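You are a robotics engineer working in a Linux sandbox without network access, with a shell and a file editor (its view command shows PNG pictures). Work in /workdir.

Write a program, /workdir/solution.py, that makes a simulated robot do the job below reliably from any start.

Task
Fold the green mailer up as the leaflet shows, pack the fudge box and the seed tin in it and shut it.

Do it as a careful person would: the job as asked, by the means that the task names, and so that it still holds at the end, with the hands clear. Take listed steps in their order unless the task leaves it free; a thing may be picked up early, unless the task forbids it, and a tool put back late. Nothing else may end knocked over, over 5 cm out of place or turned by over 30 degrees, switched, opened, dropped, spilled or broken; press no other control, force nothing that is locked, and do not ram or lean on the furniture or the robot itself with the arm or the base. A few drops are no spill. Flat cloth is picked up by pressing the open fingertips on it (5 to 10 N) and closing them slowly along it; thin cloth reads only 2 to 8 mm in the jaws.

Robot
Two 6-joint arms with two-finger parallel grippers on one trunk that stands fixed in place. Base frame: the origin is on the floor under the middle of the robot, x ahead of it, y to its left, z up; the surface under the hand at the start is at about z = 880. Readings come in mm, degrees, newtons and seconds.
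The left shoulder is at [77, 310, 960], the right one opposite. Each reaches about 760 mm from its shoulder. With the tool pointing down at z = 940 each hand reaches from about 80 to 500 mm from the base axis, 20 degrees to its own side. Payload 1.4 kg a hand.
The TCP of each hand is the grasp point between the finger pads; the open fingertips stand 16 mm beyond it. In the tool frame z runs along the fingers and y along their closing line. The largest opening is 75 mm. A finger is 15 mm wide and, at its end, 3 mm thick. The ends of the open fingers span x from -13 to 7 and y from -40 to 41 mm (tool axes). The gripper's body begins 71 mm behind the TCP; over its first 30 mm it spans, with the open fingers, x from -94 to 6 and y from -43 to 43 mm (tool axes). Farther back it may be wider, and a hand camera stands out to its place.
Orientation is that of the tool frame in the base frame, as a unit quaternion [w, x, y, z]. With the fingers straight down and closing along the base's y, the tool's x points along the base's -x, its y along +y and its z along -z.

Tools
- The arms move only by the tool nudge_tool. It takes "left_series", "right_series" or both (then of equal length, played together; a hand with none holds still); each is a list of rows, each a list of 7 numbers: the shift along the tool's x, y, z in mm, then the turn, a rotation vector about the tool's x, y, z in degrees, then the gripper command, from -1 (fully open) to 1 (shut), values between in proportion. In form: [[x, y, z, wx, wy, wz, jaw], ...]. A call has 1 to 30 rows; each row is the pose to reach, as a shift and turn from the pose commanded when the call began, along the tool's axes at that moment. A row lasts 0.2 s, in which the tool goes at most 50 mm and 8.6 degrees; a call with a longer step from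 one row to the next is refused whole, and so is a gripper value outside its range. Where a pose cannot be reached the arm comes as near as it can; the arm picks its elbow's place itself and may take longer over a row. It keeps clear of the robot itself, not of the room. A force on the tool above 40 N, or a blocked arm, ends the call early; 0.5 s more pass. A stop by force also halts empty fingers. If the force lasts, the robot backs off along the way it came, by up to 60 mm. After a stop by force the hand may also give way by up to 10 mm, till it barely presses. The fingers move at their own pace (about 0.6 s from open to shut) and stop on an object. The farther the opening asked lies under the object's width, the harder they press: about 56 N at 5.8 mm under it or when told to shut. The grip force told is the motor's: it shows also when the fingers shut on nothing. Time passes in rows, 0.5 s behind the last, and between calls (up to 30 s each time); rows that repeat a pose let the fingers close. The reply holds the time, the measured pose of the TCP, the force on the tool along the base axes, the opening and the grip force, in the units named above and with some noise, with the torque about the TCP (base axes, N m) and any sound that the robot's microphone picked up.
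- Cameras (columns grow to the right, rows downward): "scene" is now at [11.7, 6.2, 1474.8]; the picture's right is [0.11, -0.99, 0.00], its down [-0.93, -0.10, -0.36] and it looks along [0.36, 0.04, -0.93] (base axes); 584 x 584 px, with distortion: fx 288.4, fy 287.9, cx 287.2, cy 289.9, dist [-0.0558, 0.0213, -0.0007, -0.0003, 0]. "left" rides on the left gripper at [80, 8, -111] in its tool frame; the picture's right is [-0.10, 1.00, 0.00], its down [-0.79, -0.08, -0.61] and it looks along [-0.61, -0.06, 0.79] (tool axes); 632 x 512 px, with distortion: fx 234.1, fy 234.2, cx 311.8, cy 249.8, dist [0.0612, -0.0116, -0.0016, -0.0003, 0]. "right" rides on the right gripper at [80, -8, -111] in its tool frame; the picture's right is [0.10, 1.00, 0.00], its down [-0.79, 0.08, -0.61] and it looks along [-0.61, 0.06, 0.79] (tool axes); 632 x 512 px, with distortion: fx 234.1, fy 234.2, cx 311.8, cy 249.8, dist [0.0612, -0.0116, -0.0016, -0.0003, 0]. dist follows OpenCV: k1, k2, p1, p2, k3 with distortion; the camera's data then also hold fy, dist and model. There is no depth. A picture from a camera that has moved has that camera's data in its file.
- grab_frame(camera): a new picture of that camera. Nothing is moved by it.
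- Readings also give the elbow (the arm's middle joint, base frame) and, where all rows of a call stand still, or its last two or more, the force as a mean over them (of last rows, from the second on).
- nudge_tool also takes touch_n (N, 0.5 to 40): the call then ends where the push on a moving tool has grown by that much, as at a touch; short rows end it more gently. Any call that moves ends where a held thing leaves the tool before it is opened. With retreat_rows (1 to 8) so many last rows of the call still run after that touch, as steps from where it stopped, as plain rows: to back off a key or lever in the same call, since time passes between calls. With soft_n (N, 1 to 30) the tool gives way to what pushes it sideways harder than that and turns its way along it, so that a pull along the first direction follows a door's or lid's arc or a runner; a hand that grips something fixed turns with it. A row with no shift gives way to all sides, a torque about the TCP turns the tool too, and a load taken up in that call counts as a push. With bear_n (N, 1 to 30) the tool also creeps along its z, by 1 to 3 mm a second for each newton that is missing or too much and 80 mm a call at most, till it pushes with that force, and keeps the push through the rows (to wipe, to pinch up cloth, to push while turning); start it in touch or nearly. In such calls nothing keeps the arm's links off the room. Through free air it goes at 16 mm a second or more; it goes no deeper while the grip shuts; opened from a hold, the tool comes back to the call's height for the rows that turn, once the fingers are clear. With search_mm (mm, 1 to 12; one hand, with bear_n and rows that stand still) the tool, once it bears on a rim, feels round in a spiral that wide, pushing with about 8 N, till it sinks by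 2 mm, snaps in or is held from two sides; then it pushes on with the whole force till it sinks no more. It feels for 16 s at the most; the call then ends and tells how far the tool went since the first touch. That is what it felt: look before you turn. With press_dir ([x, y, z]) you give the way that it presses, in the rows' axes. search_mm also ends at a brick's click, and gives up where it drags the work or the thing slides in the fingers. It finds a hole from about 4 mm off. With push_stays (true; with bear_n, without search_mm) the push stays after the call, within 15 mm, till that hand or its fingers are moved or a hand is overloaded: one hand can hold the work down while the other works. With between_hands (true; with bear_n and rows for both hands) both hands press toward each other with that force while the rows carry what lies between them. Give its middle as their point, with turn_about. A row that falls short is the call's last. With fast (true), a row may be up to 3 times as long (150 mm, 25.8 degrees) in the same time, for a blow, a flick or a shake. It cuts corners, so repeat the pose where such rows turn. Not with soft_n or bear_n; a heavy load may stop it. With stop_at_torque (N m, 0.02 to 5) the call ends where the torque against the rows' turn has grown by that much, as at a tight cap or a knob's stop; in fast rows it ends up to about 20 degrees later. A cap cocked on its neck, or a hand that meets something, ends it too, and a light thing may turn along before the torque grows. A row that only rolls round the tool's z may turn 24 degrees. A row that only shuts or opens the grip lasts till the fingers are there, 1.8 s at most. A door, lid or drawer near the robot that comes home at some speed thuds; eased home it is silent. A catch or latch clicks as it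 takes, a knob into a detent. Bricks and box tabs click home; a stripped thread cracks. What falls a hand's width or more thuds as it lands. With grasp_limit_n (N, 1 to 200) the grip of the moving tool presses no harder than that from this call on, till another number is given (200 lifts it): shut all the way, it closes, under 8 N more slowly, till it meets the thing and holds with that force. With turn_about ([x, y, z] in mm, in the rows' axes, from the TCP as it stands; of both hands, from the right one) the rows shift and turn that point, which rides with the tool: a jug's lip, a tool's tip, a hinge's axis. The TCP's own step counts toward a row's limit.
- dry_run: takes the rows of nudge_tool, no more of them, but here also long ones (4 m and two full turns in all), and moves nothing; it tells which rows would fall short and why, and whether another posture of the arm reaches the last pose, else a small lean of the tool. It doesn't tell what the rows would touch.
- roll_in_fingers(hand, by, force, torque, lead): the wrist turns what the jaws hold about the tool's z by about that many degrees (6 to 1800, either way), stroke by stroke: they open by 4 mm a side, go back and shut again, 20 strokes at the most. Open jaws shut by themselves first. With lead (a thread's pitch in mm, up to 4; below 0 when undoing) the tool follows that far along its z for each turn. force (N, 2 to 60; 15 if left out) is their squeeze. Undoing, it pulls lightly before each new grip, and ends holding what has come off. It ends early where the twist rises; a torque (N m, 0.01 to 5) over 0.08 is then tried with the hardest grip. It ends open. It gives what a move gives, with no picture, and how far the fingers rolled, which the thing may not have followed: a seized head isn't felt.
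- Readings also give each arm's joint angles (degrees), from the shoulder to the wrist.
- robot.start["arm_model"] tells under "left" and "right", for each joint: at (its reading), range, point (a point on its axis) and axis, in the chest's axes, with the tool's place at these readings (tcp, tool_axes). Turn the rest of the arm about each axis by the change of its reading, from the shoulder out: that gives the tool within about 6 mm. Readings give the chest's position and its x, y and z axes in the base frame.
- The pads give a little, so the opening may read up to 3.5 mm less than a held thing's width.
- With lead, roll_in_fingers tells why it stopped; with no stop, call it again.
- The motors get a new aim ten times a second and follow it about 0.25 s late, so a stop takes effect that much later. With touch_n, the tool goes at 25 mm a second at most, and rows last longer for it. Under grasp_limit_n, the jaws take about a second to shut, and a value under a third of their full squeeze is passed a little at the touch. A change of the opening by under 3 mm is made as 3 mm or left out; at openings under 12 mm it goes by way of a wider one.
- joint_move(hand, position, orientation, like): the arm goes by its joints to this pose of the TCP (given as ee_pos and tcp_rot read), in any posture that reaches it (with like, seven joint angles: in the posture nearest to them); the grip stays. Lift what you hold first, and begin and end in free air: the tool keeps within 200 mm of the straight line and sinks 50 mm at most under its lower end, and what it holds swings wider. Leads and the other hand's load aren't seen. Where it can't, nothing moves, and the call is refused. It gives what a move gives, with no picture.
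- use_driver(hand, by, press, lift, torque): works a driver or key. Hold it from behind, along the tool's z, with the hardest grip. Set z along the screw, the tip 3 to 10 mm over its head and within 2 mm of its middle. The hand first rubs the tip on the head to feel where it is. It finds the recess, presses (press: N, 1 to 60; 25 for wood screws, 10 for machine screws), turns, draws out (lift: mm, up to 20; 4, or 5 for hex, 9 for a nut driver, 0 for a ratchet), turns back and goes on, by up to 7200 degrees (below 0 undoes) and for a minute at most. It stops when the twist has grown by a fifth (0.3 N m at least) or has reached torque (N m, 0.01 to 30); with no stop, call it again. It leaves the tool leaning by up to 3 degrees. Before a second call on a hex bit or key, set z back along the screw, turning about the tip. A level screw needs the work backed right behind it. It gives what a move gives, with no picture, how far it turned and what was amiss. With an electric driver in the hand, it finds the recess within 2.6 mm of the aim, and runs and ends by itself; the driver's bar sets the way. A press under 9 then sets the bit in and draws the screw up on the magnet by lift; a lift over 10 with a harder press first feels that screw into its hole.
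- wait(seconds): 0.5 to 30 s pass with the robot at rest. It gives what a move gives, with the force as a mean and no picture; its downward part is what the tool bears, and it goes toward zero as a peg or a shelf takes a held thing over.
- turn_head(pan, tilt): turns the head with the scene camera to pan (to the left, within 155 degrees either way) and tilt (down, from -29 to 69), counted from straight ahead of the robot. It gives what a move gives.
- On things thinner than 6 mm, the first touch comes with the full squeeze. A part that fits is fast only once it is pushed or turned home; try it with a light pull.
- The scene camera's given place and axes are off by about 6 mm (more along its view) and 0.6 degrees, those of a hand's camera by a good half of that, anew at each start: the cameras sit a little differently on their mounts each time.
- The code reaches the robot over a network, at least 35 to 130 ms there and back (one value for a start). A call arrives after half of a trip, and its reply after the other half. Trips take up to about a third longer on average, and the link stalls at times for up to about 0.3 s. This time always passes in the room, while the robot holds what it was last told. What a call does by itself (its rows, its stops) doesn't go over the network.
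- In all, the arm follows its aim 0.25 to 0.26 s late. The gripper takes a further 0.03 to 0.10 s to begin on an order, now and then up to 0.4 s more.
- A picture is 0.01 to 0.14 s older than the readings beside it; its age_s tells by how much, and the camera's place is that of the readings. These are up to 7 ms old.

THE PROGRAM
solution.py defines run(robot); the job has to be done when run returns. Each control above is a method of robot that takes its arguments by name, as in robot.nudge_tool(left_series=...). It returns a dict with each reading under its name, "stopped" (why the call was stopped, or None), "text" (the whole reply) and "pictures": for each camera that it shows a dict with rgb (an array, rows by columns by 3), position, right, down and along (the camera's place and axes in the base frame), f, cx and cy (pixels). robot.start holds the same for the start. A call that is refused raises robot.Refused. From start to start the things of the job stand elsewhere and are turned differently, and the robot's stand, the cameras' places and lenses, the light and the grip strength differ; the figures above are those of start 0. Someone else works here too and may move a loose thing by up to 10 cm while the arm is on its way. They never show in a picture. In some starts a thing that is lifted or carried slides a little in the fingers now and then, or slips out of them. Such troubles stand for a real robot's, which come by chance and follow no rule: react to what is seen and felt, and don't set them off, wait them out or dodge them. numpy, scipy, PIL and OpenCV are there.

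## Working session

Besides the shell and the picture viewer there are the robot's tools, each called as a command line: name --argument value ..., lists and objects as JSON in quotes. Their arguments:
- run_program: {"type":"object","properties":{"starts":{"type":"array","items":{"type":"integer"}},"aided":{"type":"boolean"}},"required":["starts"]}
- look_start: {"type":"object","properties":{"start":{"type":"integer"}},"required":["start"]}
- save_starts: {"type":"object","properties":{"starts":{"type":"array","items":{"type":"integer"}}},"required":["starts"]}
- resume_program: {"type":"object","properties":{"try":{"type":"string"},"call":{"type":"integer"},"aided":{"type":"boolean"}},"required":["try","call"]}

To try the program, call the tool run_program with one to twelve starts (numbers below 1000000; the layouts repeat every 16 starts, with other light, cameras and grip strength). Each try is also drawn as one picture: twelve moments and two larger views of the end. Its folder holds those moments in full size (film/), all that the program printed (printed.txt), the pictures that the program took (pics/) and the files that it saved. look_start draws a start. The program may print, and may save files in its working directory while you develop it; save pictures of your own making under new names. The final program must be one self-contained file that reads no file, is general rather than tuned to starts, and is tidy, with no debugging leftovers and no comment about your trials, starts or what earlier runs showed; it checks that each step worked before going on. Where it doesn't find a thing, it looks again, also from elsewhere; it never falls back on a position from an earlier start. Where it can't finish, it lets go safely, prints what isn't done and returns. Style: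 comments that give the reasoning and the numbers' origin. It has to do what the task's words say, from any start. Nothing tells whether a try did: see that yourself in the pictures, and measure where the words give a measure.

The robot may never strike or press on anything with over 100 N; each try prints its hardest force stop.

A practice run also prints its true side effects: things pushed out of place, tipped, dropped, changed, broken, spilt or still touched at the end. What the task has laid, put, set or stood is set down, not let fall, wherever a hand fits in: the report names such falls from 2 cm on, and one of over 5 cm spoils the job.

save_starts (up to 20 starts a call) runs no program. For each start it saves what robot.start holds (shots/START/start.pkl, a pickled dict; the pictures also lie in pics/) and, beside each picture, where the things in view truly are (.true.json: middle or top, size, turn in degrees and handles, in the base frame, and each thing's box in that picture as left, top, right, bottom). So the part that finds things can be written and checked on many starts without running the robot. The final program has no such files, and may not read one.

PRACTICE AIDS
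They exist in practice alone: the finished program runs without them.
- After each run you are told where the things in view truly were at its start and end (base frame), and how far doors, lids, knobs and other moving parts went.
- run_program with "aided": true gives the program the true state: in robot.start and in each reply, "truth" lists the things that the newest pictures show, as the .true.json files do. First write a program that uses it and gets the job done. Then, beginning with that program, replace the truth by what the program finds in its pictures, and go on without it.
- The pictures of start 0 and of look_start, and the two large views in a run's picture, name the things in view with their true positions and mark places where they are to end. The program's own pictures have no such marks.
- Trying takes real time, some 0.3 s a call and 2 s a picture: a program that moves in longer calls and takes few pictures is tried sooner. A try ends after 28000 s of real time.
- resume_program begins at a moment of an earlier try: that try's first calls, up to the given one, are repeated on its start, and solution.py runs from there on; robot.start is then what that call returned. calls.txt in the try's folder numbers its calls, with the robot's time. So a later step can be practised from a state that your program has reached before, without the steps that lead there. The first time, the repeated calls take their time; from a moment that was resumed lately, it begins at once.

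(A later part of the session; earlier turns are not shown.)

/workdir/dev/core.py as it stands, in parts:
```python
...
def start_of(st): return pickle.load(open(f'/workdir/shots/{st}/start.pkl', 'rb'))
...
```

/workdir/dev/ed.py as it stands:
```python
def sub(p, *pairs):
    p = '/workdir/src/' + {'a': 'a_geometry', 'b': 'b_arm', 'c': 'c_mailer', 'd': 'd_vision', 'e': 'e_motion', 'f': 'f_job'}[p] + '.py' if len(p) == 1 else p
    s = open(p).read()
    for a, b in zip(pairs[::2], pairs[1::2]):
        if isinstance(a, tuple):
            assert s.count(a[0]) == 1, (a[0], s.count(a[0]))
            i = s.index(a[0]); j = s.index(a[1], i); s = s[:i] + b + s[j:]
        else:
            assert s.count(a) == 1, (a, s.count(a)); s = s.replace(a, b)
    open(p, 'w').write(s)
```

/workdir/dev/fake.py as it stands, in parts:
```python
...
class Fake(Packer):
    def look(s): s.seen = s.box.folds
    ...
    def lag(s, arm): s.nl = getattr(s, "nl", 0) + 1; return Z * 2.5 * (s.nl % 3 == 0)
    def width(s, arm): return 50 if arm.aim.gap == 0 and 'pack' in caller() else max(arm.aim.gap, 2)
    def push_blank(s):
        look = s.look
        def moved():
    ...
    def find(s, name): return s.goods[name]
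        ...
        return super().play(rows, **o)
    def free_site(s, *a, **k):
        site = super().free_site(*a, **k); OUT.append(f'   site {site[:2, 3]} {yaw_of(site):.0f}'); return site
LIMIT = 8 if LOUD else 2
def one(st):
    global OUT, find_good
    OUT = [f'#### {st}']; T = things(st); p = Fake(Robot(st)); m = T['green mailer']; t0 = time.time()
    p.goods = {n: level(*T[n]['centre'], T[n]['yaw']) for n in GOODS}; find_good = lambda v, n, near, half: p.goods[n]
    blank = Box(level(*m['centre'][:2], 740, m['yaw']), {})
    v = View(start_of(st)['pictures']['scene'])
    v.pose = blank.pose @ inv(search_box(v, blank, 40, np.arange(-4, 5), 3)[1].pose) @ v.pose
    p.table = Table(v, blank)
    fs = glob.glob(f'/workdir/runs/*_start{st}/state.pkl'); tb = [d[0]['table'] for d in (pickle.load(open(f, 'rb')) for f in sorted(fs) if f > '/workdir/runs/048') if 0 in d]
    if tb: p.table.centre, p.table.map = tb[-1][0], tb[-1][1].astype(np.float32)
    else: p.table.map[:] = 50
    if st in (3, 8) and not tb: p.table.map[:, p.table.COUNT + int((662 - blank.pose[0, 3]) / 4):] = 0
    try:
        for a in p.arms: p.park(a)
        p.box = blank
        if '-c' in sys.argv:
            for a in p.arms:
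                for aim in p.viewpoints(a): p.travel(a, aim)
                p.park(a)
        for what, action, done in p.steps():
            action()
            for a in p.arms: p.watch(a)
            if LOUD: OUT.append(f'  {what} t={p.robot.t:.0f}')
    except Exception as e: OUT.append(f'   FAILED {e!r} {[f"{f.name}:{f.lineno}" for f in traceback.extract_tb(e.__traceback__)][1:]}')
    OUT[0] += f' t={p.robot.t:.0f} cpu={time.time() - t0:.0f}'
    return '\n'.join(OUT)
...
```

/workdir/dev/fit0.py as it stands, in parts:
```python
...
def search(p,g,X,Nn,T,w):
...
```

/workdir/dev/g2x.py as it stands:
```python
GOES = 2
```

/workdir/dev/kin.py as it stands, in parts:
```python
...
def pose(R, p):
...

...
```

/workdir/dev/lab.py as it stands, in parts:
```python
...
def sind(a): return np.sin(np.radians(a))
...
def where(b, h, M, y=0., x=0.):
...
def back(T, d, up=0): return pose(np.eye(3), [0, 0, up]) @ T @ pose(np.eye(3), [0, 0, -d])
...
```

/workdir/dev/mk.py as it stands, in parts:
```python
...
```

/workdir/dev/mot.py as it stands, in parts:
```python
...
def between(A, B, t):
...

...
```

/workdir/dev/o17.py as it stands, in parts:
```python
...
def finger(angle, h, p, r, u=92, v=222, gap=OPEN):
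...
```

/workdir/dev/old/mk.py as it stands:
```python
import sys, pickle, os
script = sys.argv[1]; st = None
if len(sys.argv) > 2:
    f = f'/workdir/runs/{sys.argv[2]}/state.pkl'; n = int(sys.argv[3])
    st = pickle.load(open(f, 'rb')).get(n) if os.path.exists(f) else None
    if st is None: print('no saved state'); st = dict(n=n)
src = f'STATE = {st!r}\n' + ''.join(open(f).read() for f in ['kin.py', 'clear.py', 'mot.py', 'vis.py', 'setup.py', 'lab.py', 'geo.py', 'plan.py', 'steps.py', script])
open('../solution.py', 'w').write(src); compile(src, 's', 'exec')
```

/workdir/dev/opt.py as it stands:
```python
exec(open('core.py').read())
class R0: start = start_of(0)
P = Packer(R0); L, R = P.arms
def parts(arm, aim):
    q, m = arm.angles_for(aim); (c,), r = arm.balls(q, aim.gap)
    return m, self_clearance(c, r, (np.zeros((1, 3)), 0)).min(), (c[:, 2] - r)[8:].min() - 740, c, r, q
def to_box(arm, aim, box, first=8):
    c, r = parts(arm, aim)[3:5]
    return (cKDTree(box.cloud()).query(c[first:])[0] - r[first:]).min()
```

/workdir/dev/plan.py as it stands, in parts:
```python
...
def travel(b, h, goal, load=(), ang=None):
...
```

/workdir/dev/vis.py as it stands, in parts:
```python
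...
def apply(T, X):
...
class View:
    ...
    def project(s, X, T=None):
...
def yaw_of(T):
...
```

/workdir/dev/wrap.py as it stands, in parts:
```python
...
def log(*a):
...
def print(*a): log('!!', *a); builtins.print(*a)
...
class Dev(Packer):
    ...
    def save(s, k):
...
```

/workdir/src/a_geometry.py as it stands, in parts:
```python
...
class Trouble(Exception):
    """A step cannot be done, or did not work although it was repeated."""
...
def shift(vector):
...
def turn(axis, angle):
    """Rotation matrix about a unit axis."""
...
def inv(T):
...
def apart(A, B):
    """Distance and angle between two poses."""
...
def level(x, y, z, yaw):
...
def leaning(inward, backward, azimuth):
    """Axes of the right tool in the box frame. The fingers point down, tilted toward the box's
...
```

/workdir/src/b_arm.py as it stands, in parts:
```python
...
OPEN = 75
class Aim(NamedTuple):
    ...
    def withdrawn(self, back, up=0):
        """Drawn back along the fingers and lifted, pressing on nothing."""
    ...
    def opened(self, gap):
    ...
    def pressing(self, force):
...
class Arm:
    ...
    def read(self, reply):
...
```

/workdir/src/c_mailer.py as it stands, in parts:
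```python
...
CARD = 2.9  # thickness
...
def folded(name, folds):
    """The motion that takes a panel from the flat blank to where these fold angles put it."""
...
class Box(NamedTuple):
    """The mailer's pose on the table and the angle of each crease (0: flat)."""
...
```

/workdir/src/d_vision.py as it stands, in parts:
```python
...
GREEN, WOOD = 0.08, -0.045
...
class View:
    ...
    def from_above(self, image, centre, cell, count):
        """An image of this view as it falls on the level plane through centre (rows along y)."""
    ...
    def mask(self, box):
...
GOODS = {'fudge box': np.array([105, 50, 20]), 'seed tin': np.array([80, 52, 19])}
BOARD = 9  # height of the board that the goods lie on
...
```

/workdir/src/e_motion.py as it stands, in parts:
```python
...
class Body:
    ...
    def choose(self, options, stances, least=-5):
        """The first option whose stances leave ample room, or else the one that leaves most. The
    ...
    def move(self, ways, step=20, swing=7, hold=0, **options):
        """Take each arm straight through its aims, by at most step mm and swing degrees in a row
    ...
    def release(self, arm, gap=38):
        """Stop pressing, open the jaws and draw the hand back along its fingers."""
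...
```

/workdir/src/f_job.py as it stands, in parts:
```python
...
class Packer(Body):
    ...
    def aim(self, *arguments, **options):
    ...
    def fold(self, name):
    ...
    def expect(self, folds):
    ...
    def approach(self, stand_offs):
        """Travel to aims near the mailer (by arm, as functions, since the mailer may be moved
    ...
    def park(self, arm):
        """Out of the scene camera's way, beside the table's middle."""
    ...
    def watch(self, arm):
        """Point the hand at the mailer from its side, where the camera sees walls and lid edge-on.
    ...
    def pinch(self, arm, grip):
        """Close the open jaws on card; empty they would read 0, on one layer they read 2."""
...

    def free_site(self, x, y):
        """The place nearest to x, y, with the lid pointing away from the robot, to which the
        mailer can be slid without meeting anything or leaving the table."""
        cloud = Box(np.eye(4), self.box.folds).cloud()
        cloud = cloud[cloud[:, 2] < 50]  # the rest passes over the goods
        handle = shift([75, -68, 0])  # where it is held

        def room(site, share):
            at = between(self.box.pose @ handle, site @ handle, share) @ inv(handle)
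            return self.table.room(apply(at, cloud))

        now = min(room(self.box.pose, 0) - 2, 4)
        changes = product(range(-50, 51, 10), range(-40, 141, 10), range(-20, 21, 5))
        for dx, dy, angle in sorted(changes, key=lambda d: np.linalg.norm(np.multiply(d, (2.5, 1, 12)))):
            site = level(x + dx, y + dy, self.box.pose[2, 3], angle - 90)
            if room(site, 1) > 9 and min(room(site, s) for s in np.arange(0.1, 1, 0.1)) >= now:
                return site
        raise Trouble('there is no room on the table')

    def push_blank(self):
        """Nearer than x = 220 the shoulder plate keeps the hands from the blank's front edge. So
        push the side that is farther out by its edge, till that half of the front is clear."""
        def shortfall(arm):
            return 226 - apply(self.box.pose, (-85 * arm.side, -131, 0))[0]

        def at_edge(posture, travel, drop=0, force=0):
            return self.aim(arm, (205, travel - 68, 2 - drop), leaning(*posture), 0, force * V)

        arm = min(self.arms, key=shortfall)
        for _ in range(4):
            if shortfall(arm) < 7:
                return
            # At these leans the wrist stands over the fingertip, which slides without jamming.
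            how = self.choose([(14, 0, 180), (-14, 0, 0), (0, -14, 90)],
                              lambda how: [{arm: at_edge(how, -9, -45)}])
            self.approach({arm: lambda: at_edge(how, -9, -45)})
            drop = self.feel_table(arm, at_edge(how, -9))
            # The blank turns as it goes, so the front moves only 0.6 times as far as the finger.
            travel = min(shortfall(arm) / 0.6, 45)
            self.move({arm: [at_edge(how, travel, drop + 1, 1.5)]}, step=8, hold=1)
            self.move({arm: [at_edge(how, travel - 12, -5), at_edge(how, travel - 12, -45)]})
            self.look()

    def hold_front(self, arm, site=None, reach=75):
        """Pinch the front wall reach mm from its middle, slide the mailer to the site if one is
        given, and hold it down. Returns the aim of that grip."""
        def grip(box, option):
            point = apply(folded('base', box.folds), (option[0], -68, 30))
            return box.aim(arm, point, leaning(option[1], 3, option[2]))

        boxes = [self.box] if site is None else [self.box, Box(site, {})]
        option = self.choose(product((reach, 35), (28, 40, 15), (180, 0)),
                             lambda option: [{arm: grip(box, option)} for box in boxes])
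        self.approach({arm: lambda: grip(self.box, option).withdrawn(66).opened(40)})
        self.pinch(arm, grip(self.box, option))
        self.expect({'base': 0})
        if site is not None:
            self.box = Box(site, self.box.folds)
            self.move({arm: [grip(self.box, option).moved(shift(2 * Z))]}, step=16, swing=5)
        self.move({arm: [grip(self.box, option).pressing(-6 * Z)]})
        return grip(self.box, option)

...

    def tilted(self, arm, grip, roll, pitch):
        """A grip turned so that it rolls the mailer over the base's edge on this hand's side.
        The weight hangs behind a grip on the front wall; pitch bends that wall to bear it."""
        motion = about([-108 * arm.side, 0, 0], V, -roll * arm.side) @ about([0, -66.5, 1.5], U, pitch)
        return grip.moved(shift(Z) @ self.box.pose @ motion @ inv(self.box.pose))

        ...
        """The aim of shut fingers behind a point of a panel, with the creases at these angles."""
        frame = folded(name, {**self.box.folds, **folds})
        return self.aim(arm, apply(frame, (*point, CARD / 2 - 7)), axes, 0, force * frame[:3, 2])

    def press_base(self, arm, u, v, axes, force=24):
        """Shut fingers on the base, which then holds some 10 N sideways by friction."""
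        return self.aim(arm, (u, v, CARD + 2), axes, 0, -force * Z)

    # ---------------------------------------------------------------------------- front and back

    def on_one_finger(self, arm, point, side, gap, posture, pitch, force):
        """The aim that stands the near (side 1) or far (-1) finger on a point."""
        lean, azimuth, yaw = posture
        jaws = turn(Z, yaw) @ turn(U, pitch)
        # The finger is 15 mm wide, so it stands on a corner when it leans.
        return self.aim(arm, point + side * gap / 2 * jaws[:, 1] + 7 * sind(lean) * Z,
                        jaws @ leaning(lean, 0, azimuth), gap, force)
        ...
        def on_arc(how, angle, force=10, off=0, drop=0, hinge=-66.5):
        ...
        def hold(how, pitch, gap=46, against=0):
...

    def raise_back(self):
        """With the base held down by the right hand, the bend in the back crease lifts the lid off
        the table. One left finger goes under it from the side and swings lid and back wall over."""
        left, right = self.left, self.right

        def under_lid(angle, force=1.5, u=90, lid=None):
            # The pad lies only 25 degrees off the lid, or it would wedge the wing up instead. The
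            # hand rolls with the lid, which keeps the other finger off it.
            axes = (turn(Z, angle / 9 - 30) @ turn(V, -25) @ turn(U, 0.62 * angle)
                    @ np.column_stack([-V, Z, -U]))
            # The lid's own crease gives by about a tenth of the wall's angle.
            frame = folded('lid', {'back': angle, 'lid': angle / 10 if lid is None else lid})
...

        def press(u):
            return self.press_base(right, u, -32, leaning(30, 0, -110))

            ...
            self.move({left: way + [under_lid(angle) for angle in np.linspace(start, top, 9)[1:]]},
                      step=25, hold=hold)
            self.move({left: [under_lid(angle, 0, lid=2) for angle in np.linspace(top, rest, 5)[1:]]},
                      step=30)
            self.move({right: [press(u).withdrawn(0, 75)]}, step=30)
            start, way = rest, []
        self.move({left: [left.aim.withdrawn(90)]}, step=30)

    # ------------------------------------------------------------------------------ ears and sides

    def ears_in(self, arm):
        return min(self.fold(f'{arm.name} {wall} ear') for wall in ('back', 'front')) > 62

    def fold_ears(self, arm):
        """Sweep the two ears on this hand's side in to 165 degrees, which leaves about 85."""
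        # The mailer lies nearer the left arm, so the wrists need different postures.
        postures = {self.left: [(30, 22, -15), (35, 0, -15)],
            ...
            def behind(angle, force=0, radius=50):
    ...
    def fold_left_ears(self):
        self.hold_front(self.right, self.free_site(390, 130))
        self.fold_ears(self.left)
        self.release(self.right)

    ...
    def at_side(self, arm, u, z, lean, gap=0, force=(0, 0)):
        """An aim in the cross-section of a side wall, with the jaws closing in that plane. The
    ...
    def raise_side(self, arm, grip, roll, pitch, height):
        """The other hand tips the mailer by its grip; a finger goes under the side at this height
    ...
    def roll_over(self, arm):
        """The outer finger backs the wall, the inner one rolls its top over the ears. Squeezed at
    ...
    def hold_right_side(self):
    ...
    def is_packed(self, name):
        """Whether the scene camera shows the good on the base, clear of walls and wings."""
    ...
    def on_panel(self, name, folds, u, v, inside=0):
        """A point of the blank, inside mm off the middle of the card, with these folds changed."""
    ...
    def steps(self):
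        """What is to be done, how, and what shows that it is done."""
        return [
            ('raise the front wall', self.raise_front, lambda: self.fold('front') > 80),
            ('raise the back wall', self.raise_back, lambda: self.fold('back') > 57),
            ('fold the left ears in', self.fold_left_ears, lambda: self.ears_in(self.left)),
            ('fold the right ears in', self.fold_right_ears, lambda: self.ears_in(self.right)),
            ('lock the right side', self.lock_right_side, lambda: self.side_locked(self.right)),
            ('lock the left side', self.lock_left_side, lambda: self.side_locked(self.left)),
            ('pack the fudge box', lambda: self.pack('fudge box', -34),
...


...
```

```bash
cd /workdir/dev; cat > /tmp/e.py <<'E'
from ed import sub
sub('d', ('''def find_good(view, name, near, half):''', '''class Table:'''),
'''def find_good(view, name, near, half):
    """The pose of a good's middle, at the height of the pose near and within half mm of it."""
    own = view.goods[name].astype(np.uint8)
    # The print on the lids is some 4 mm wide; fill it in.
    blot = int(6 * view.focal[0] / np.linalg.norm(near[:3, 3] - view.pose[:3, 3])) // 2 * 2 + 3
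    votes = 2 * cv2.morphologyEx(own, cv2.MORPH_CLOSE, np.ones((blot, blot))).astype(np.float32) - 1
    faces = [np.insert(SQUARE, axis, end, axis=1) * GOODS[name] / 2
             for axis in range(3) for end in (-1, 1)]
    rough = search(view, votes, near, faces, half, np.arange(-90, 90, 10), 4)[1]
    score, found = search(view, votes, rough, faces, 9, np.arange(-9, 10, 1.5), 1.5)
    return found if score > 0.5 else None


''',
'''BOARD = 9  # height of the board that the goods lie on
''', '''BOARD = 9  # height of the board that the goods lie on
SQUARE = np.array([(1, 1), (-1, 1), (-1, -1), (1, -1)])
''',
'''        self.votes = (self.green''', '''        self.wood = wood & ~np.any(list(self.goods.values()), axis=0)
        self.votes = (self.green''',
'''        wood = (view.green < WOOD) & ~np.any(list(view.goods.values()), axis=0)
        bare = view.from_above(wood | view.mask(box),''', '''        bare = view.from_above(view.wood | view.mask(box),''')
sub('f',
'''at_edge(how, travel, drop + 1, 1.5)]}, step=8, hold=1)''', '''at_edge(how, travel, drop - 1.2, 1.5)]}, step=8, hold=1)''',
'''            # The blank turns as it goes, so the front moves only 0.6 times as far as the finger.
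''', '''            self.move({arm: [at_edge(how, -9, drop - 3), at_edge(how, -9, drop - 1.2)]}, hold=1)
            # The blank turns as it goes, so the front moves only 0.6 times as far as the finger.
''',
'''        self.expect({'base': 8, 'back': 8, 'front': 85})
''', '''        # Folded far over, the wall presses its ears on the side panels, which bends them back.
        self.expect({'base': 8, 'back': 8, 'front': 85, 'left front ear': -16, 'right front ear': -16})
''',
('''        self.move({arm: [on_arc(how, angle, np.interp(angle, [35, 55], [10, 7]), drop=drop)''', '''        self.move({arm: [on_arc(how, angle, 0) for angle in (140'''),
'''        if start < 38:
            self.move({arm: [on_arc(how, angle, np.interp(angle, [35, 55], [10, 7]), drop=drop)
                             for angle in np.arange(start + 3, 42, 5)]})
        self.move({arm: [on_arc(how, angle, np.interp(angle, [110, 155], [7, 11]))
                         for angle in np.linspace(max(start, 40), 140, 13)[1:]],
                   holder: [hold(how, 3)]}, step=14)
        # The push now runs along the stiff fingers, so the last degrees are taken one by one.
        for angle in (145, 150, 155):
            if self.reply[arm.name + '_force'][2] < 17:
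                self.move({arm: [on_arc(how, angle, 11)]})
        self.move({arm: [arm.aim]}, hold=12)
''',
'''            self.expect({f'{arm.name} {wall} ear': 82})
            self.move({arm: [behind(-18, radius=88), behind(-18)]
''', '''            start = min(self.fold(f'{arm.name} {wall} ear'), 0) - 16
            self.expect({f'{arm.name} {wall} ear': 85})
            self.move({arm: [behind(start, radius=88), behind(start)]
''',
('''    def lock_left_side(self):''', '''    # -------------------------------------------------------------------------------------- goods'''),
'''    def push_wing_back(self):
        """Lifting the lid has bent its left wing forward, where the rising side would catch it."""
        def before_wing(wing, lid):
            point = self.on_panel('right wing', {'right wing': wing, 'lid': lid}, 138, 195, 7)
            return self.aim(self.left, point, turn(V, 52) @ leaning(0, 18, -90))

        self.approach({self.left: lambda: before_wing(45, 0).withdrawn(60)})
        self.expect({'left wing': -5, 'lid': -4})
        # The lid's crease gives nearly as much as the wing's.
        self.move({self.left: [before_wing(45, 0), before_wing(-32, -22)]}, hold=5)
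        self.move({self.left: [before_wing(-8, -8), before_wing(-8, -8).withdrawn(70)]})

    def lock_left_side(self):
        grip = self.hold_right_side()
        if not self.ears_in(self.left):
            self.fold_ears(self.left)
        for _ in range(3):
            if self.fold('left wing') > 2:
                self.push_wing_back()
                self.watch(self.left)
                self.look()
        self.raise_side(self.left, grip, 8, 0, 6)
        self.look()
        self.roll_over(self.left)
        self.release(self.left)
        # Packing and shutting need the mailer midway between the arms.
        self.watch(self.left)
        self.box = Box(self.free_site(385, 55), self.box.folds)
        grip = self.at_side(self.right, 105, 25, 0)
        self.move({self.right: [grip.moved(shift(3 * Z)), grip]}, step=15, swing=5, hold=1)
        self.release(self.right)

''',
('''    def find(self, name):''', '''    def is_packed(self, name):'''),
'''    def find(self, name):
        """Look for a good with the scene camera: with the arms aside, and with the head turned."""
        near = level(430, -50, self.box.pose[2, 3] + BOARD + GOODS[name][2] / 2, 0)
        for pan in (None, None, -30, 10):
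            view = self.view()
            good = find_good(view, name, near, 380)
            if good is not None:
                # With wood all round, it lies on the table and not on the board.
                around = apply(good, np.insert(SQUARE * GOODS[name][:2] * [0.3, 0.9], 2, 0, axis=1))
                columns, rows = view.project(around).T
                return good @ shift(-BOARD * map_coordinates(view.wood, [rows, columns], order=0).all() * Z)
            for arm in self.arms:
                self.park(arm)
            if pan is not None:
                self.robot.turn_head(pan=pan, tilt=65)
        raise Trouble(f'the {name} is not to be seen')

    def pack(self, name, u, squeeze):
        """Take a good by its long sides and set it down u mm to the right of the base's middle.
        There the hand must lean 28 degrees away from the open lid. If it cannot take the good at
        that slant, the good touches down with one end and swivels level in the light grip."""
        def grip(arm, slant, angle):
            foot = good @ level(0, 0, -GOODS[name][2] / 2, angle)
            return Box(foot, {}).aim(arm, (0, 3, 4), leaning(0, slant, -90), OPEN)

        def stances(how):
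            return [{how[0]: aim} for aim in (grip(*how), grip(*how).withdrawn(55, 30))]

        def place():
            return self.aim(arm, (-arm.side * u, 4, CARD + 4), leaning(0, max(how[1], 28), -90))

        def holds():
            return self.width(arm) > GOODS[name][1] - 7

        def check_grip():
            if not holds():
                raise Trouble(f'the {name} is not in the hand')

        def set_down(aim, above):
            self.move({arm: [aim.withdrawn(0, above), aim.withdrawn(0, 15), aim]}, hold=1)
            self.move({arm: [aim.opened(63)] * 2}, grasp_limit_n=200)
            self.move({arm: [aim.opened(63).withdrawn(20, 55)]}, step=30)

        self.park(self.right)
        good = self.find(name)
        for _ in range(4):
            how = self.choose(product(self.arms[::-1], (28, 40, 14, 0), (90, -90)), stances)
            arm = how[0]
            if arm is self.left:
                self.park(self.right)
            self.travel(arm, grip(*how).withdrawn(55, 30))
            before, good = good, find_good(self.view(arm), name, good, 120)
            if good is None:
                self.park(arm)
                good = self.find(name)
            elif (apart(before, good) < [15, 20]).all():
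                break
        else:
            raise Trouble(f'the {name} does not lie still')
        self.move({arm: [grip(*how).withdrawn(0, 30), grip(*how)]}, step=25, hold=1)
        taken = arm.aim.opened(0)
        self.move({arm: [taken]}, grasp_limit_n=squeeze)
        check_grip()
        load = [(x, 0, 12 - x * sind(how[1]), 32) for x in (-30, 0, 30)]
        try:
            self.move({arm: [taken.withdrawn(0, 35)]}, step=15)
            check_grip()
            self.travel(arm, place().withdrawn(0, 100), load)
            check_grip()
            self.look()
            set_down(place(), 90)
        finally:
            if arm.aim.gap == 0 and holds():  # something went wrong on the way: put it back
                self.travel(arm, taken.withdrawn(0, 35), load)
                set_down(taken, 30)

''',
'''        corners = GOODS[name] * [(.5, .5, 0), (-.5, .5, 0), (-.5, -.5, 0), (.5, -.5, 0)]
''', '''        corners = np.insert(SQUARE * GOODS[name][:2] / 2, 2, 0, axis=1)
''',
'''            ('pack the fudge box', lambda: self.pack('fudge box', -34),''', '''            # 9 N carry the light carton and leave it whole; the tin bears more.
            ('pack the fudge box', lambda: self.pack('fudge box', -34, 9),''',
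"self.pack('seed tin', 38)", "self.pack('seed tin', 38, 16)",
'''    def steps(self):''', '''    def let_go(self):
        """Open both hands and take them away, as far as that can still be done."""
        for action, arm in product((self.release, self.park), self.arms):
            try:
                action(arm)
            except (Trouble, self.robot.Refused) as trouble:
                print(f'The {arm.name} hand stays where it is: {trouble}.')

    def steps(self):''',
'''step[0] for step in steps)}.')''', '''step[0] for step in steps)}.')
        packer.let_go()''')
E
python3 -c "exec(open('/tmp/e.py').read())"; export OMP_NUM_THREADS=1 OPENBLAS_NUM_THREADS=1; sed -i "s/def width(s, arm): return 50 if arm.aim.gap == 0 and 'pack' in caller()/def width(s, arm): return 50 if arm.aim.gap == 0 and ('pack' in caller() or 'holds' in caller())/" fake.py; time python3 fake.py 0 4
```

```text
#### 0 t=294 cpu=17
   site [355. 130.] -90
   site [390. 130.] -90
   site [385.  55.] -90
   FAILED Trouble('the left hand cannot reach') ['fold_lid_edges:664', 'fold_flap:631', 'approach:34', 'travel:162', 'command_for:129']
#### 4 t=294 cpu=18
   site [355. 130.] -90
   site [390. 130.] -90
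   site [385.  55.] -90
   FAILED Trouble('the left hand cannot reach') ['fold_lid_edges:664', 'fold_flap:631', 'approach:34', 'travel:162', 'command_for:129']
real	0m18.695s
user	0m35.515s
sys	0m0.219s
```

```bash
cd /workdir/dev; export OMP_NUM_THREADS=1 OPENBLAS_NUM_THREADS=1; cat > o18.py <<'E'
exec(open('opt.py').read())
def jaws(angle, gap, force=0, radius=45, post=(45,0,0), u=45):
    tilt = turn(U, P.fold('back') + P.fold('lid') - 90)
    finger = P.on_panel('flap', {'flap': angle}, u, 261.5 + radius, -3)
    return P.aim(L, finger + gap / 2 * tilt[:, 1], tilt @ leaning(*post), gap, -force * (turn(U, angle) @ tilt)[:, 1])
for lid in (0, -5, -10, 5):
  for post in ((45,0,0),(55,0,0),(45,10,0),(45,20,0),(55,15,0),(65,10,0)):
    P.box = Box(level(385,55,740,-90), {'back':90,'lid':lid,'front':89})
    print(lid, post, [int(parts(L, jaws(*a, post=post))[0]) for a in ((-20,55,0,100),(-20,55),(10,55,5),(50,55,5),(90,55,5),(122,40,5),(40,58,0,85))], parts(L, jaws(-20,55,0,100,post))[5])
E
python3 o18.py; python3 fake.py -v 0 | tail -32; sed -n '/def straddle/,$p' steps.py | cut -c1-250; cat old/e32.py | cut -c1-250
```

```text
0 (45, 0, 0) [3, 20, 20, 19, 19, 18, 19] [ 5.  45.2 46.2 84.1 44.9 97. ]
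0 (55, 0, 0) [11, 22, 21, 21, 21, 20, 21] [ 3.2 43.5 55.9 76.5 34.8 95.5]
0 (45, 10, 0) [16, 16, 15, 15, 14, 14, 14] [  5.3  34.5  64.8  66.   46.2 101.4]
0 (45, 20, 0) [12, 12, 11, 11, 10, 10, 10] [  5.9  26.2  78.9  50.1  48.7 105.4]
0 (55, 15, 0) [14, 14, 13, 13, 13, 12, 13] [  3.5  31.7  76.3  52.8  36.6 103.4]
0 (65, 10, 0) [16, 16, 16, 15, 15, 15, 15] [  2.1  36.9  74.5  54.6  25.4 101.2]
-5 (45, 0, 0) [-15, 10, 12, 19, 19, 19, 15] [  4.7  63.6  13.6 103.6  44.4  96.6]
-5 (55, 0, 0) [-2, 17, 18, 21, 21, 20, 21] [ 3.  56.  34.8 90.3 34.5 95.2]
-5 (45, 10, 0) [10, 16, 16, 15, 15, 14, 15] [  5.   45.1  47.8  77.5  45.7 101.1]
-5 (45, 20, 0) [12, 12, 11, 11, 10, 10, 11] [  5.6  34.7  66.2  59.5  48.1 105.2]
-5 (55, 15, 0) [14, 14, 14, 13, 13, 12, 13] [  3.3  39.9  63.7  62.3  36.3 103.2]
-5 (65, 10, 0) [16, 16, 16, 16, 15, 15, 15] [  2.   44.6  62.5  64.   25.2 101. ]
-10 (45, 0, 0) [-21, -2, 1, 10, 20, 19, 6] [  4.5  66.1  13.6 106.4  44.1  96.3]
-10 (55, 0, 0) [-16, 6, 9, 17, 21, 21, 12] [  2.9  68.7  13.6 104.2  34.2  95. ]
-10 (45, 10, 0) [-9, 16, 16, 15, 15, 14, 15] [  4.7  64.3  13.6  97.9  45.3 100.7]
-10 (45, 20, 0) [13, 12, 12, 11, 11, 10, 11] [  5.2  44.8  50.2  70.6  47.6 105. ]
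-10 (55, 15, 0) [14, 14, 14, 13, 13, 12, 13] [  3.2  49.8  47.7  73.5  36.  103. ]
-10 (65, 10, 0) [12, 16, 16, 16, 16, 15, 16] [  1.9  54.   47.3  75.1  25.  100.8]
5 (45, 0, 0) [15, 20, 19, 19, 19, 18, 18] [ 5.3 34.2 63.8 72.2 45.3 97.4]
5 (55, 0, 0) [21, 21, 21, 21, 20, 20, 20] [ 3.4 34.3 70.2 66.1 35.1 95.8]
5 (45, 10, 0) [16, 16, 15, 14, 14, 14, 14] [  5.7  25.7  77.9  56.4  46.8 101.6]
5 (45, 20, 0) [12, 12, 11, 10, 10, 10, 10] [  6.3  18.6  90.   41.5  49.4 105.6]
5 (55, 15, 0) [14, 14, 13, 13, 13, 12, 12] [  3.8  24.3  87.2  44.1  37.  103.5]
5 (65, 10, 0) [16, 16, 16, 15, 15, 15, 15] [  2.2  30.   85.   45.9  25.6 101.3]
#### 0 t=294 cpu=14
   travel:170<park:43 {'ljoint': 7}
  raise the front wall t=45
   site [355. 130.] -90
   raise_back:358 {'lplate': 2}
  raise the back wall t=91
   site [390. 130.] -90
  fold the left ears in t=117
  fold the right ears in t=144
  lock the right side t=183
   site [385.  55.] -90
  lock the left side t=227
  pack the fudge box t=247
  pack the seed tin t=267
   travel:170<approach:34<take_flap:617 {'ljoint': 6}
   FAILED Trouble('the left hand cannot reach') ['fold_lid_edges:664', 'fold_flap:631', 'approach:34', 'travel:162', 'command_for:129']
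def straddle(H, lid, flap, lu, r=40, az=180):
    A, B = onlid(0, 130 - r, -1.5, lid), onflap(0, lid, flap, r, 1.5)
    return H((A + B) / 2, rotv(U, lid + flap / 2 - 90) @ orient(lu, 0, az), w=np.linalg.norm(A - B))
def on_lid(H, lid, lv, lu, w, s=90, off=0, F=None, az=180):
    return H(onlid(0, s, -1.5 - off, lid) - w / 2 * np.array([0, cosd(lv), sind(lv)]), rotv(U, lv) @ orient(lu, 0, az), F, w=w)
def on_corner(H, lid, flap, lu, w, off=0, F=None, d=14):
    lv = 15 - lid / 4
    return H(onflap(0, lid, flap, d, 1.5) + [0, w / 2 * cosd(lv), off + w / 2 * sind(lv)], rotv(U, lv) @ orient(lu, 0, 180), F, w=w)

def run(robot):
    b = Bot(robot); M = mailer(b); L = Side('left', M); R = Side('right', M)
    pinch_flap(b, 'left', M); fork(b, 'right', M); b.snap('scene')
    A = b.aim('left'); b.go(left=[(A, J(40))] * 2 + [back(A, 55)], step=25); b.say('flap free', M)
    M = mailer(b); L = Side('left', M); o = (55, 10, 0)
    travel(b, 'left', (L(onflap(45, 0, -25, 42, 7), o), 1))
    b.go(left=[L(onflap(45, 0, f, 42, 7), o) for f in range(0, 146, 18)], step=16, hold=3); b.say('flap', M); b.snap('scene')
    b.go(left=[L(onflap(45, 0, f, 42, 7), o) for f in (120, 95, 70)] + [L(onflap(90, 0, 50, 42, 7), o)], step=16, hold=3); b.say('flap off', M); b.snap('scene')
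    B = b.aim('right'); b.go(right=[(B, J(62))] * 3 + [R(onlid(110, 62, 8), FORK['right']), R(onlid(150, 62, 0), FORK['right'])], step=16, hold=2); b.say('wing off', M)
    b.snap('scene'); b.say('seen', M, [])
```

```bash
cd /workdir/dev; export OMP_NUM_THREADS=1 OPENBLAS_NUM_THREADS=1; python3 - <<'E'
from ed import sub
sub('f', '''            finger = self.on_panel('flap', {'flap': angle}, 45, 261.5 + radius, -3)
            return self.aim(left, finger + gap / 2 * tilt[:, 1], tilt @ leaning(45, 0, 0), gap,
''', '''            axes = tilt @ leaning(55, 10, 0)
            finger = self.on_panel('flap', {'flap': angle}, 45, 261.5 + radius, -3)
            return self.aim(left, finger + gap / 2 * axes[:, 1], axes, gap,
''')
E
python3 fake.py 0 5 8 2 6 12 14 3; cat > sm <<'E'
#!/bin/bash
# summary of the logs of a run number
for d in /workdir/runs/$1_*; do echo "#### $(basename $d)"; grep -E '^==|^!!|>>|FAILED|REFUSED|look [0-9]+ step' $d/log.txt | grep -v 'heard: click' | sed -E 's/ from call / @/; s/look [0-9]+ step //; s/ [0-9]+s$//; s/; the commanded pose is now the measured one//; s/ (L|R)(F|B)E=8[0-9]\/(89|90)//g' | cut -c1-${2:-170}; done
E
chmod +x sm; python3 mk.py 9 g2x.py
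```

```text
#### 0 t=339 cpu=15
   site [355. 130.] -90
   site [390. 130.] -90
   site [385.  55.] -90
#### 5 t=348 cpu=15
   site [355. 130.] -90
   site [390. 130.] -90
   site [385.  55.] -90
#### 8 t=352 cpu=15
   site [335. 100.] -90
   raise_back:358 {'lplate': -18}
   site [360. 170.] -95
   fold_ears:385<fold_right_ears:398 {'rplate': -2}
   travel:170<approach:34<raise_side:417 {'rplate': -22}
   raise_side:418<lock_right_side:466 {'rplate': -15}
   raise_side:420<lock_right_side:466 {'rplate': -3}
   raise_side:427<lock_right_side:466 {'rplate': -15}
   raise_side:428<lock_right_side:466 {'rplate': -7}
   roll_over:437<lock_right_side:473 {'rplate': -6}
   roll_over:439<lock_right_side:473 {'rplate': -4}
   roll_over:442<lock_right_side:473 {'rplate': 0}
   roll_over:443<lock_right_side:473 {'rplate': 0}
   roll_over:447<lock_right_side:473 {'rplate': -2}
   roll_over:449<lock_right_side:473 {'rplate': -2}
   release:184<lock_right_side:474 {'rplate': -4}
   travel:170<approach:34<hold_right_side:479 {'rplate': -4}
   pinch:137<hold_right_side:481<lock_left_side:498 {'rplate': -10}
   hold_right_side:482<lock_left_side:498 {'rplate': -4}
   raise_side:418<lock_left_side:506 {'rplate': -4}
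   raise_side:427<lock_left_side:506 {'rplate': -5}
   raise_side:428<lock_left_side:506 {'rplate': -4}
   site [385.  55.] -90
   lock_left_side:514 {'rplate': 0}
#### 2 t=342 cpu=15
   site [355. 130.] -90
   site [390. 130.] -90
   site [385.  55.] -90
#### 6 t=337 cpu=13
   site [355. 130.] -90
   site [390. 130.] -90
   site [385.  55.] -90
#### 12 t=341 cpu=14
   site [355. 130.] -90
   site [390. 130.] -90
   site [385.  55.] -90
#### 14 t=340 cpu=15
   site [355. 130.] -90
   site [390. 130.] -90
   site [385.  55.] -90
#### 3 t=340 cpu=14
   site [325. 130.] -90
   raise_back:358 {'lplate': -28}
   raise_back:360 {'lplate': -3}
   site [390. 130.] -90
   site [385.  55.] -90
```

```bash
cd /workdir/dev; export OMP_NUM_THREADS=1 OPENBLAS_NUM_THREADS=1; cat > o19.py <<'E'
exec(open('opt.py').read())
ims = []
for st in (8, 3):
    fs = sorted(glob.glob(f'/workdir/runs/*_start{st}/state.pkl')); fs = [f for f in fs if f > '/workdir/runs/048']
    if fs:
        c, m = pickle.load(open(fs[-1], 'rb'))[0]['table']
    else: c, m = np.array([331, 84, 740.]), np.zeros((361, 361))
    v = View(start_of(st)['pictures']['scene'])
    im = v.from_above(v.rgb, c, 4, 180); im[..., 2] = np.where(m > 0, im[..., 2], 255)
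    im = cv2.resize(im, None, fx=3, fy=3)
    for x in range(200, 800, 100):
        for y in range(-300, 600, 100): cv2.circle(im, (int(((x - c[0]) / 4 + 180) * 3), int(((y - c[1]) / 4 + 180) * 3)), 2 + 2 * (x == 400 and y == 100), (255, 0, 0), -1)
    ims.append(im[140:900, 380:950])
Image.fromarray(np.hstack(ims).astype(np.uint8)).save('../v/a.png')
E
python3 o19.py
```

```text
(no output)
```

View /workdir/v/a.png

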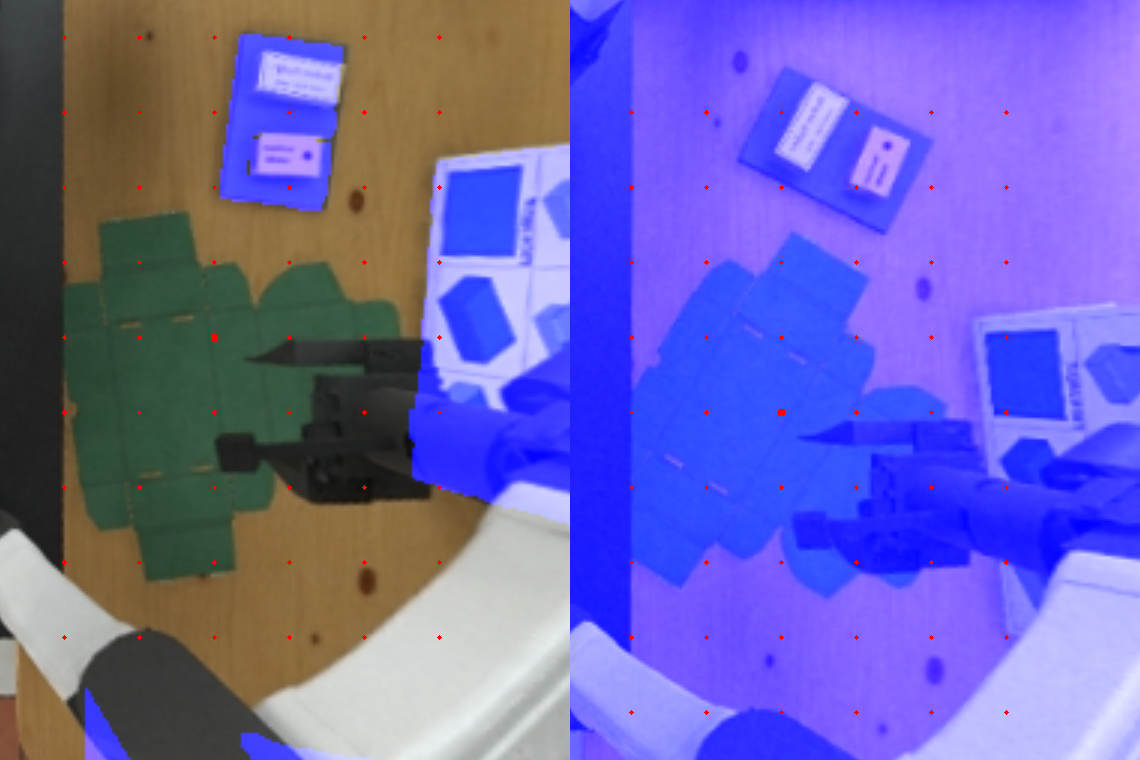

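```bash
cd /workdir/dev; export OMP_NUM_THREADS=1 OPENBLAS_NUM_THREADS=1; cat > /tmp/e.py <<'E'
from ed import sub
sub('f', ('''    def free_site(self, x, y):''', '''    def push_blank(self):'''),
'''    def free_way(self, x, y):
        """Poses through which the mailer can be slid, without meeting anything or leaving the
        table, to as near x, y as can be, with the lid pointing away from the robot."""
        start = self.box.pose
        cloud = Box(np.eye(4), self.box.folds).cloud()
        cloud = cloud[cloud[:, 2] < 50]  # the rest passes over the goods
        handle = shift([75, -68, 0])  # where it is held

        def room(at):
            return self.table.room(apply(at, cloud))

        def passable(way):
            return all(room(between(A @ handle, B @ handle, share) @ inv(handle)) >= needed
                       for A, B in zip([start] + way, way) for share in np.arange(0.1, 1.05, 0.1))

        needed = min(room(start) - 2, 4)
        changes = product(range(-50, 51, 10), range(-40, 141, 10), range(-20, 21, 5))
        # A mm toward or away from the robot, or a degree, costs more reach than a mm sideways.
        for dx, dy, angle in sorted(changes, key=lambda d: np.linalg.norm(np.multiply(d, (2.5, 1, 12)))):
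            site = level(x + dx, y + dy, start[2, 3], angle - 90)
            sideways_first = pose(site[:3, :3], [start[0, 3], *site[1:3, 3]])
            for way in ([site], [sideways_first, site]):
                if room(site) > 9 and passable(way):
                    return way
        raise Trouble('there is no room on the table')

''',
('''    def hold_front(self, arm, site=None, reach=75):''', '''    def tilted(self'''),
'''    def hold_front(self, arm, way=()):
        """Pinch the front wall, slide the mailer through the poses of a way and hold it down.
        Returns the aim of that grip."""
        def grip(box, option):
            point = apply(folded('base', box.folds), (option[0], -68, 30))
            return box.aim(arm, point, leaning(option[1], 3, option[2]))

        boxes = [Box(at, {}) for at in way]
        option = self.choose(product((75, 35), (28, 40, 15), (180, 0)),
                             lambda option: [{arm: grip(box, option)} for box in [self.box] + boxes])
        self.approach({arm: lambda: grip(self.box, option).withdrawn(66).opened(40)})
        self.pinch(arm, grip(self.box, option))
        self.expect({'base': 0})
        if way:
            self.box = Box(way[-1], self.box.folds)
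            self.move({arm: [grip(box, option).moved(shift(2 * Z)) for box in boxes]},
                      step=16, swing=5)
        self.move({arm: [grip(self.box, option).pressing(-6 * Z)]})
        return grip(self.box, option)

    def slide(self, x, y):
        """Bring the mailer to a workplace, unless it lies there already."""
        way = self.free_way(x, y)
        if (apart(self.box.pose, way[-1]) > [15, 5]).any():
            self.hold_front(self.right, way)
            self.release(self.right)
            self.expect({'base': self.seen.get('base', 0)})

''',
'''    def raise_back(self):
        """With the base held down by the right hand, the bend in the back crease lifts the lid off
        the table. One left finger goes under it from the side and swings lid and back wall over."""
''', '''    def raise_back(self, held_at, top, hold):
        """The right hand presses on the mailer held_at mm from its middle, so that the bend in the
        back crease lifts the lid off the table. One left finger goes under it from the side, swings
        lid and back wall over to the angle top and stays there for hold rows."""
''',
('''        def press(u):
            return self.press_base''', '''    # ------------------------------------------------------------------------------ ears and sides'''),
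'''        def press():
            # 24 N hold some 10 N sideways by friction.
            return self.aim(right, (held_at, -32, CARD + 2), leaning(30, 0, -110), 0, -24 * Z)

        self.slide(360, 130)
        start, rest = max(self.fold('back') - 12, 0), top / 2
        self.approach({right: lambda: press().withdrawn(0, 75),
                       left: lambda: under_lid(start, 0, 180).withdrawn(0, 35)})
        self.expect({'base': 0, 'back': rest, 'lid': 2, 'left wing': 15})
        self.move({right: [press().withdrawn(0, 4), press()]}, step=25)
        self.move({left: [under_lid(start, 0, 175), under_lid(start, 0)]
                   + [under_lid(angle) for angle in np.linspace(start, top, 9)[1:]]},
                  step=25, hold=hold)
        back = [under_lid(angle, 0, lid=2) for angle in np.linspace(top, rest - 10, 5)[1:]]
        self.move({left: back + [back[-1].withdrawn(90)]}, step=30)
        self.move({right: [press().withdrawn(0, 75)]}, step=30)

''',
('''    def press_base(self''', '''    # ---------------------------------------------------------------------------- front and back'''), '',
"self.hold_front(self.right, self.free_site(390, 130))", "self.hold_front(self.right, self.free_way(390, 130))",
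('''        self.box = Box(self.free_site(385, 55), self.box.folds)''', '''        self.release(self.right)

    # -------------------------------------------------------------------------------------- goods'''),
'''        grips = []
        for at in self.free_way(385, 55):
            self.box = Box(at, self.box.folds)
            grips.append(self.at_side(self.right, 105, 25, 0))
        self.move({self.right: [grip.moved(shift(3 * Z)) for grip in grips] + grips[-1:]},
                  step=15, swing=5, hold=1)
''',
'''            ('raise the back wall', self.raise_back, lambda: self.fold('back') > 57),
''', '''            # At first the finger would lift the base, so that is held. Then the lid sweeps over the
            # base, and holding the side panel next to it is enough.
            ('lift the lid', lambda: self.raise_back(45, 76, 0), lambda: self.fold('back') > 25),
            ('raise the back wall', lambda: self.raise_back(178, 136, 20),
             lambda: self.fold('back') > 57),
''')
sub('fake.py', ('''    def free_site(s''', '''LIMIT = 8'''), '''    def free_way(s, *a, **k):
        way = super().free_way(*a, **k); OUT[-1] += f'   site{len(way)} {way[-1][:2, 3]} {yaw_of(way[-1]):.0f}'; return way
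''', "OUT[0] += f' t=", "OUT[0] += f'  t=")
E
python3 -c "exec(open('/tmp/e.py').read())"; python3 fake.py 0 8 3 1 7 10 11 13 15 4
```

```text
#### 0   site1 [360. 130.] -90   site1 [360. 130.] -90   site1 [390. 130.] -90   site1 [385.  55.] -90  t=346 cpu=15
#### 8   site1 [330. 110.] -90   site2 [360. 170.] -90   site1 [390. 170.] -90   site1 [385.  55.] -90  t=366 cpu=14
#### 3   site1 [320. 130.] -90  t=356 cpu=15
   raise_back:362 {'rplate': -1}   site1 [360. 130.] -90   site1 [390. 130.] -90   site1 [385.  55.] -90
#### 1   site1 [360. 130.] -90   site1 [360. 130.] -90   site1 [390. 130.] -90   site1 [385.  55.] -90  t=346 cpu=15
#### 7   site1 [360. 130.] -90   site1 [360. 130.] -90   site1 [390. 130.] -90   site1 [385.  55.] -90  t=350 cpu=16
#### 10   site1 [360. 130.] -90   site1 [360. 130.] -90   site1 [390. 130.] -90   site1 [385.  55.] -90  t=345 cpu=13
#### 11   site1 [360. 130.] -90   site1 [360. 130.] -90   site1 [390. 130.] -90   site1 [385.  55.] -90  t=345 cpu=14
#### 13  t=347 cpu=14
   raise_front:317 {'arms': -4}   site1 [360. 150.] -90   site1 [360. 150.] -90   site1 [390. 150.] -90   site1 [385.  55.] -90
#### 15   site1 [360. 130.] -90   site1 [360. 130.] -90   site1 [390. 130.] -90   site1 [385.  55.] -90  t=348 cpu=14
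#### 4   site1 [360. 130.] -90   site1 [360. 130.] -90   site1 [390. 130.] -90   site1 [385.  55.] -90  t=347 cpu=15
```

```bash
cd /workdir/dev; python3 mk.py 10 g2x.py
```

```text
(no output)
```

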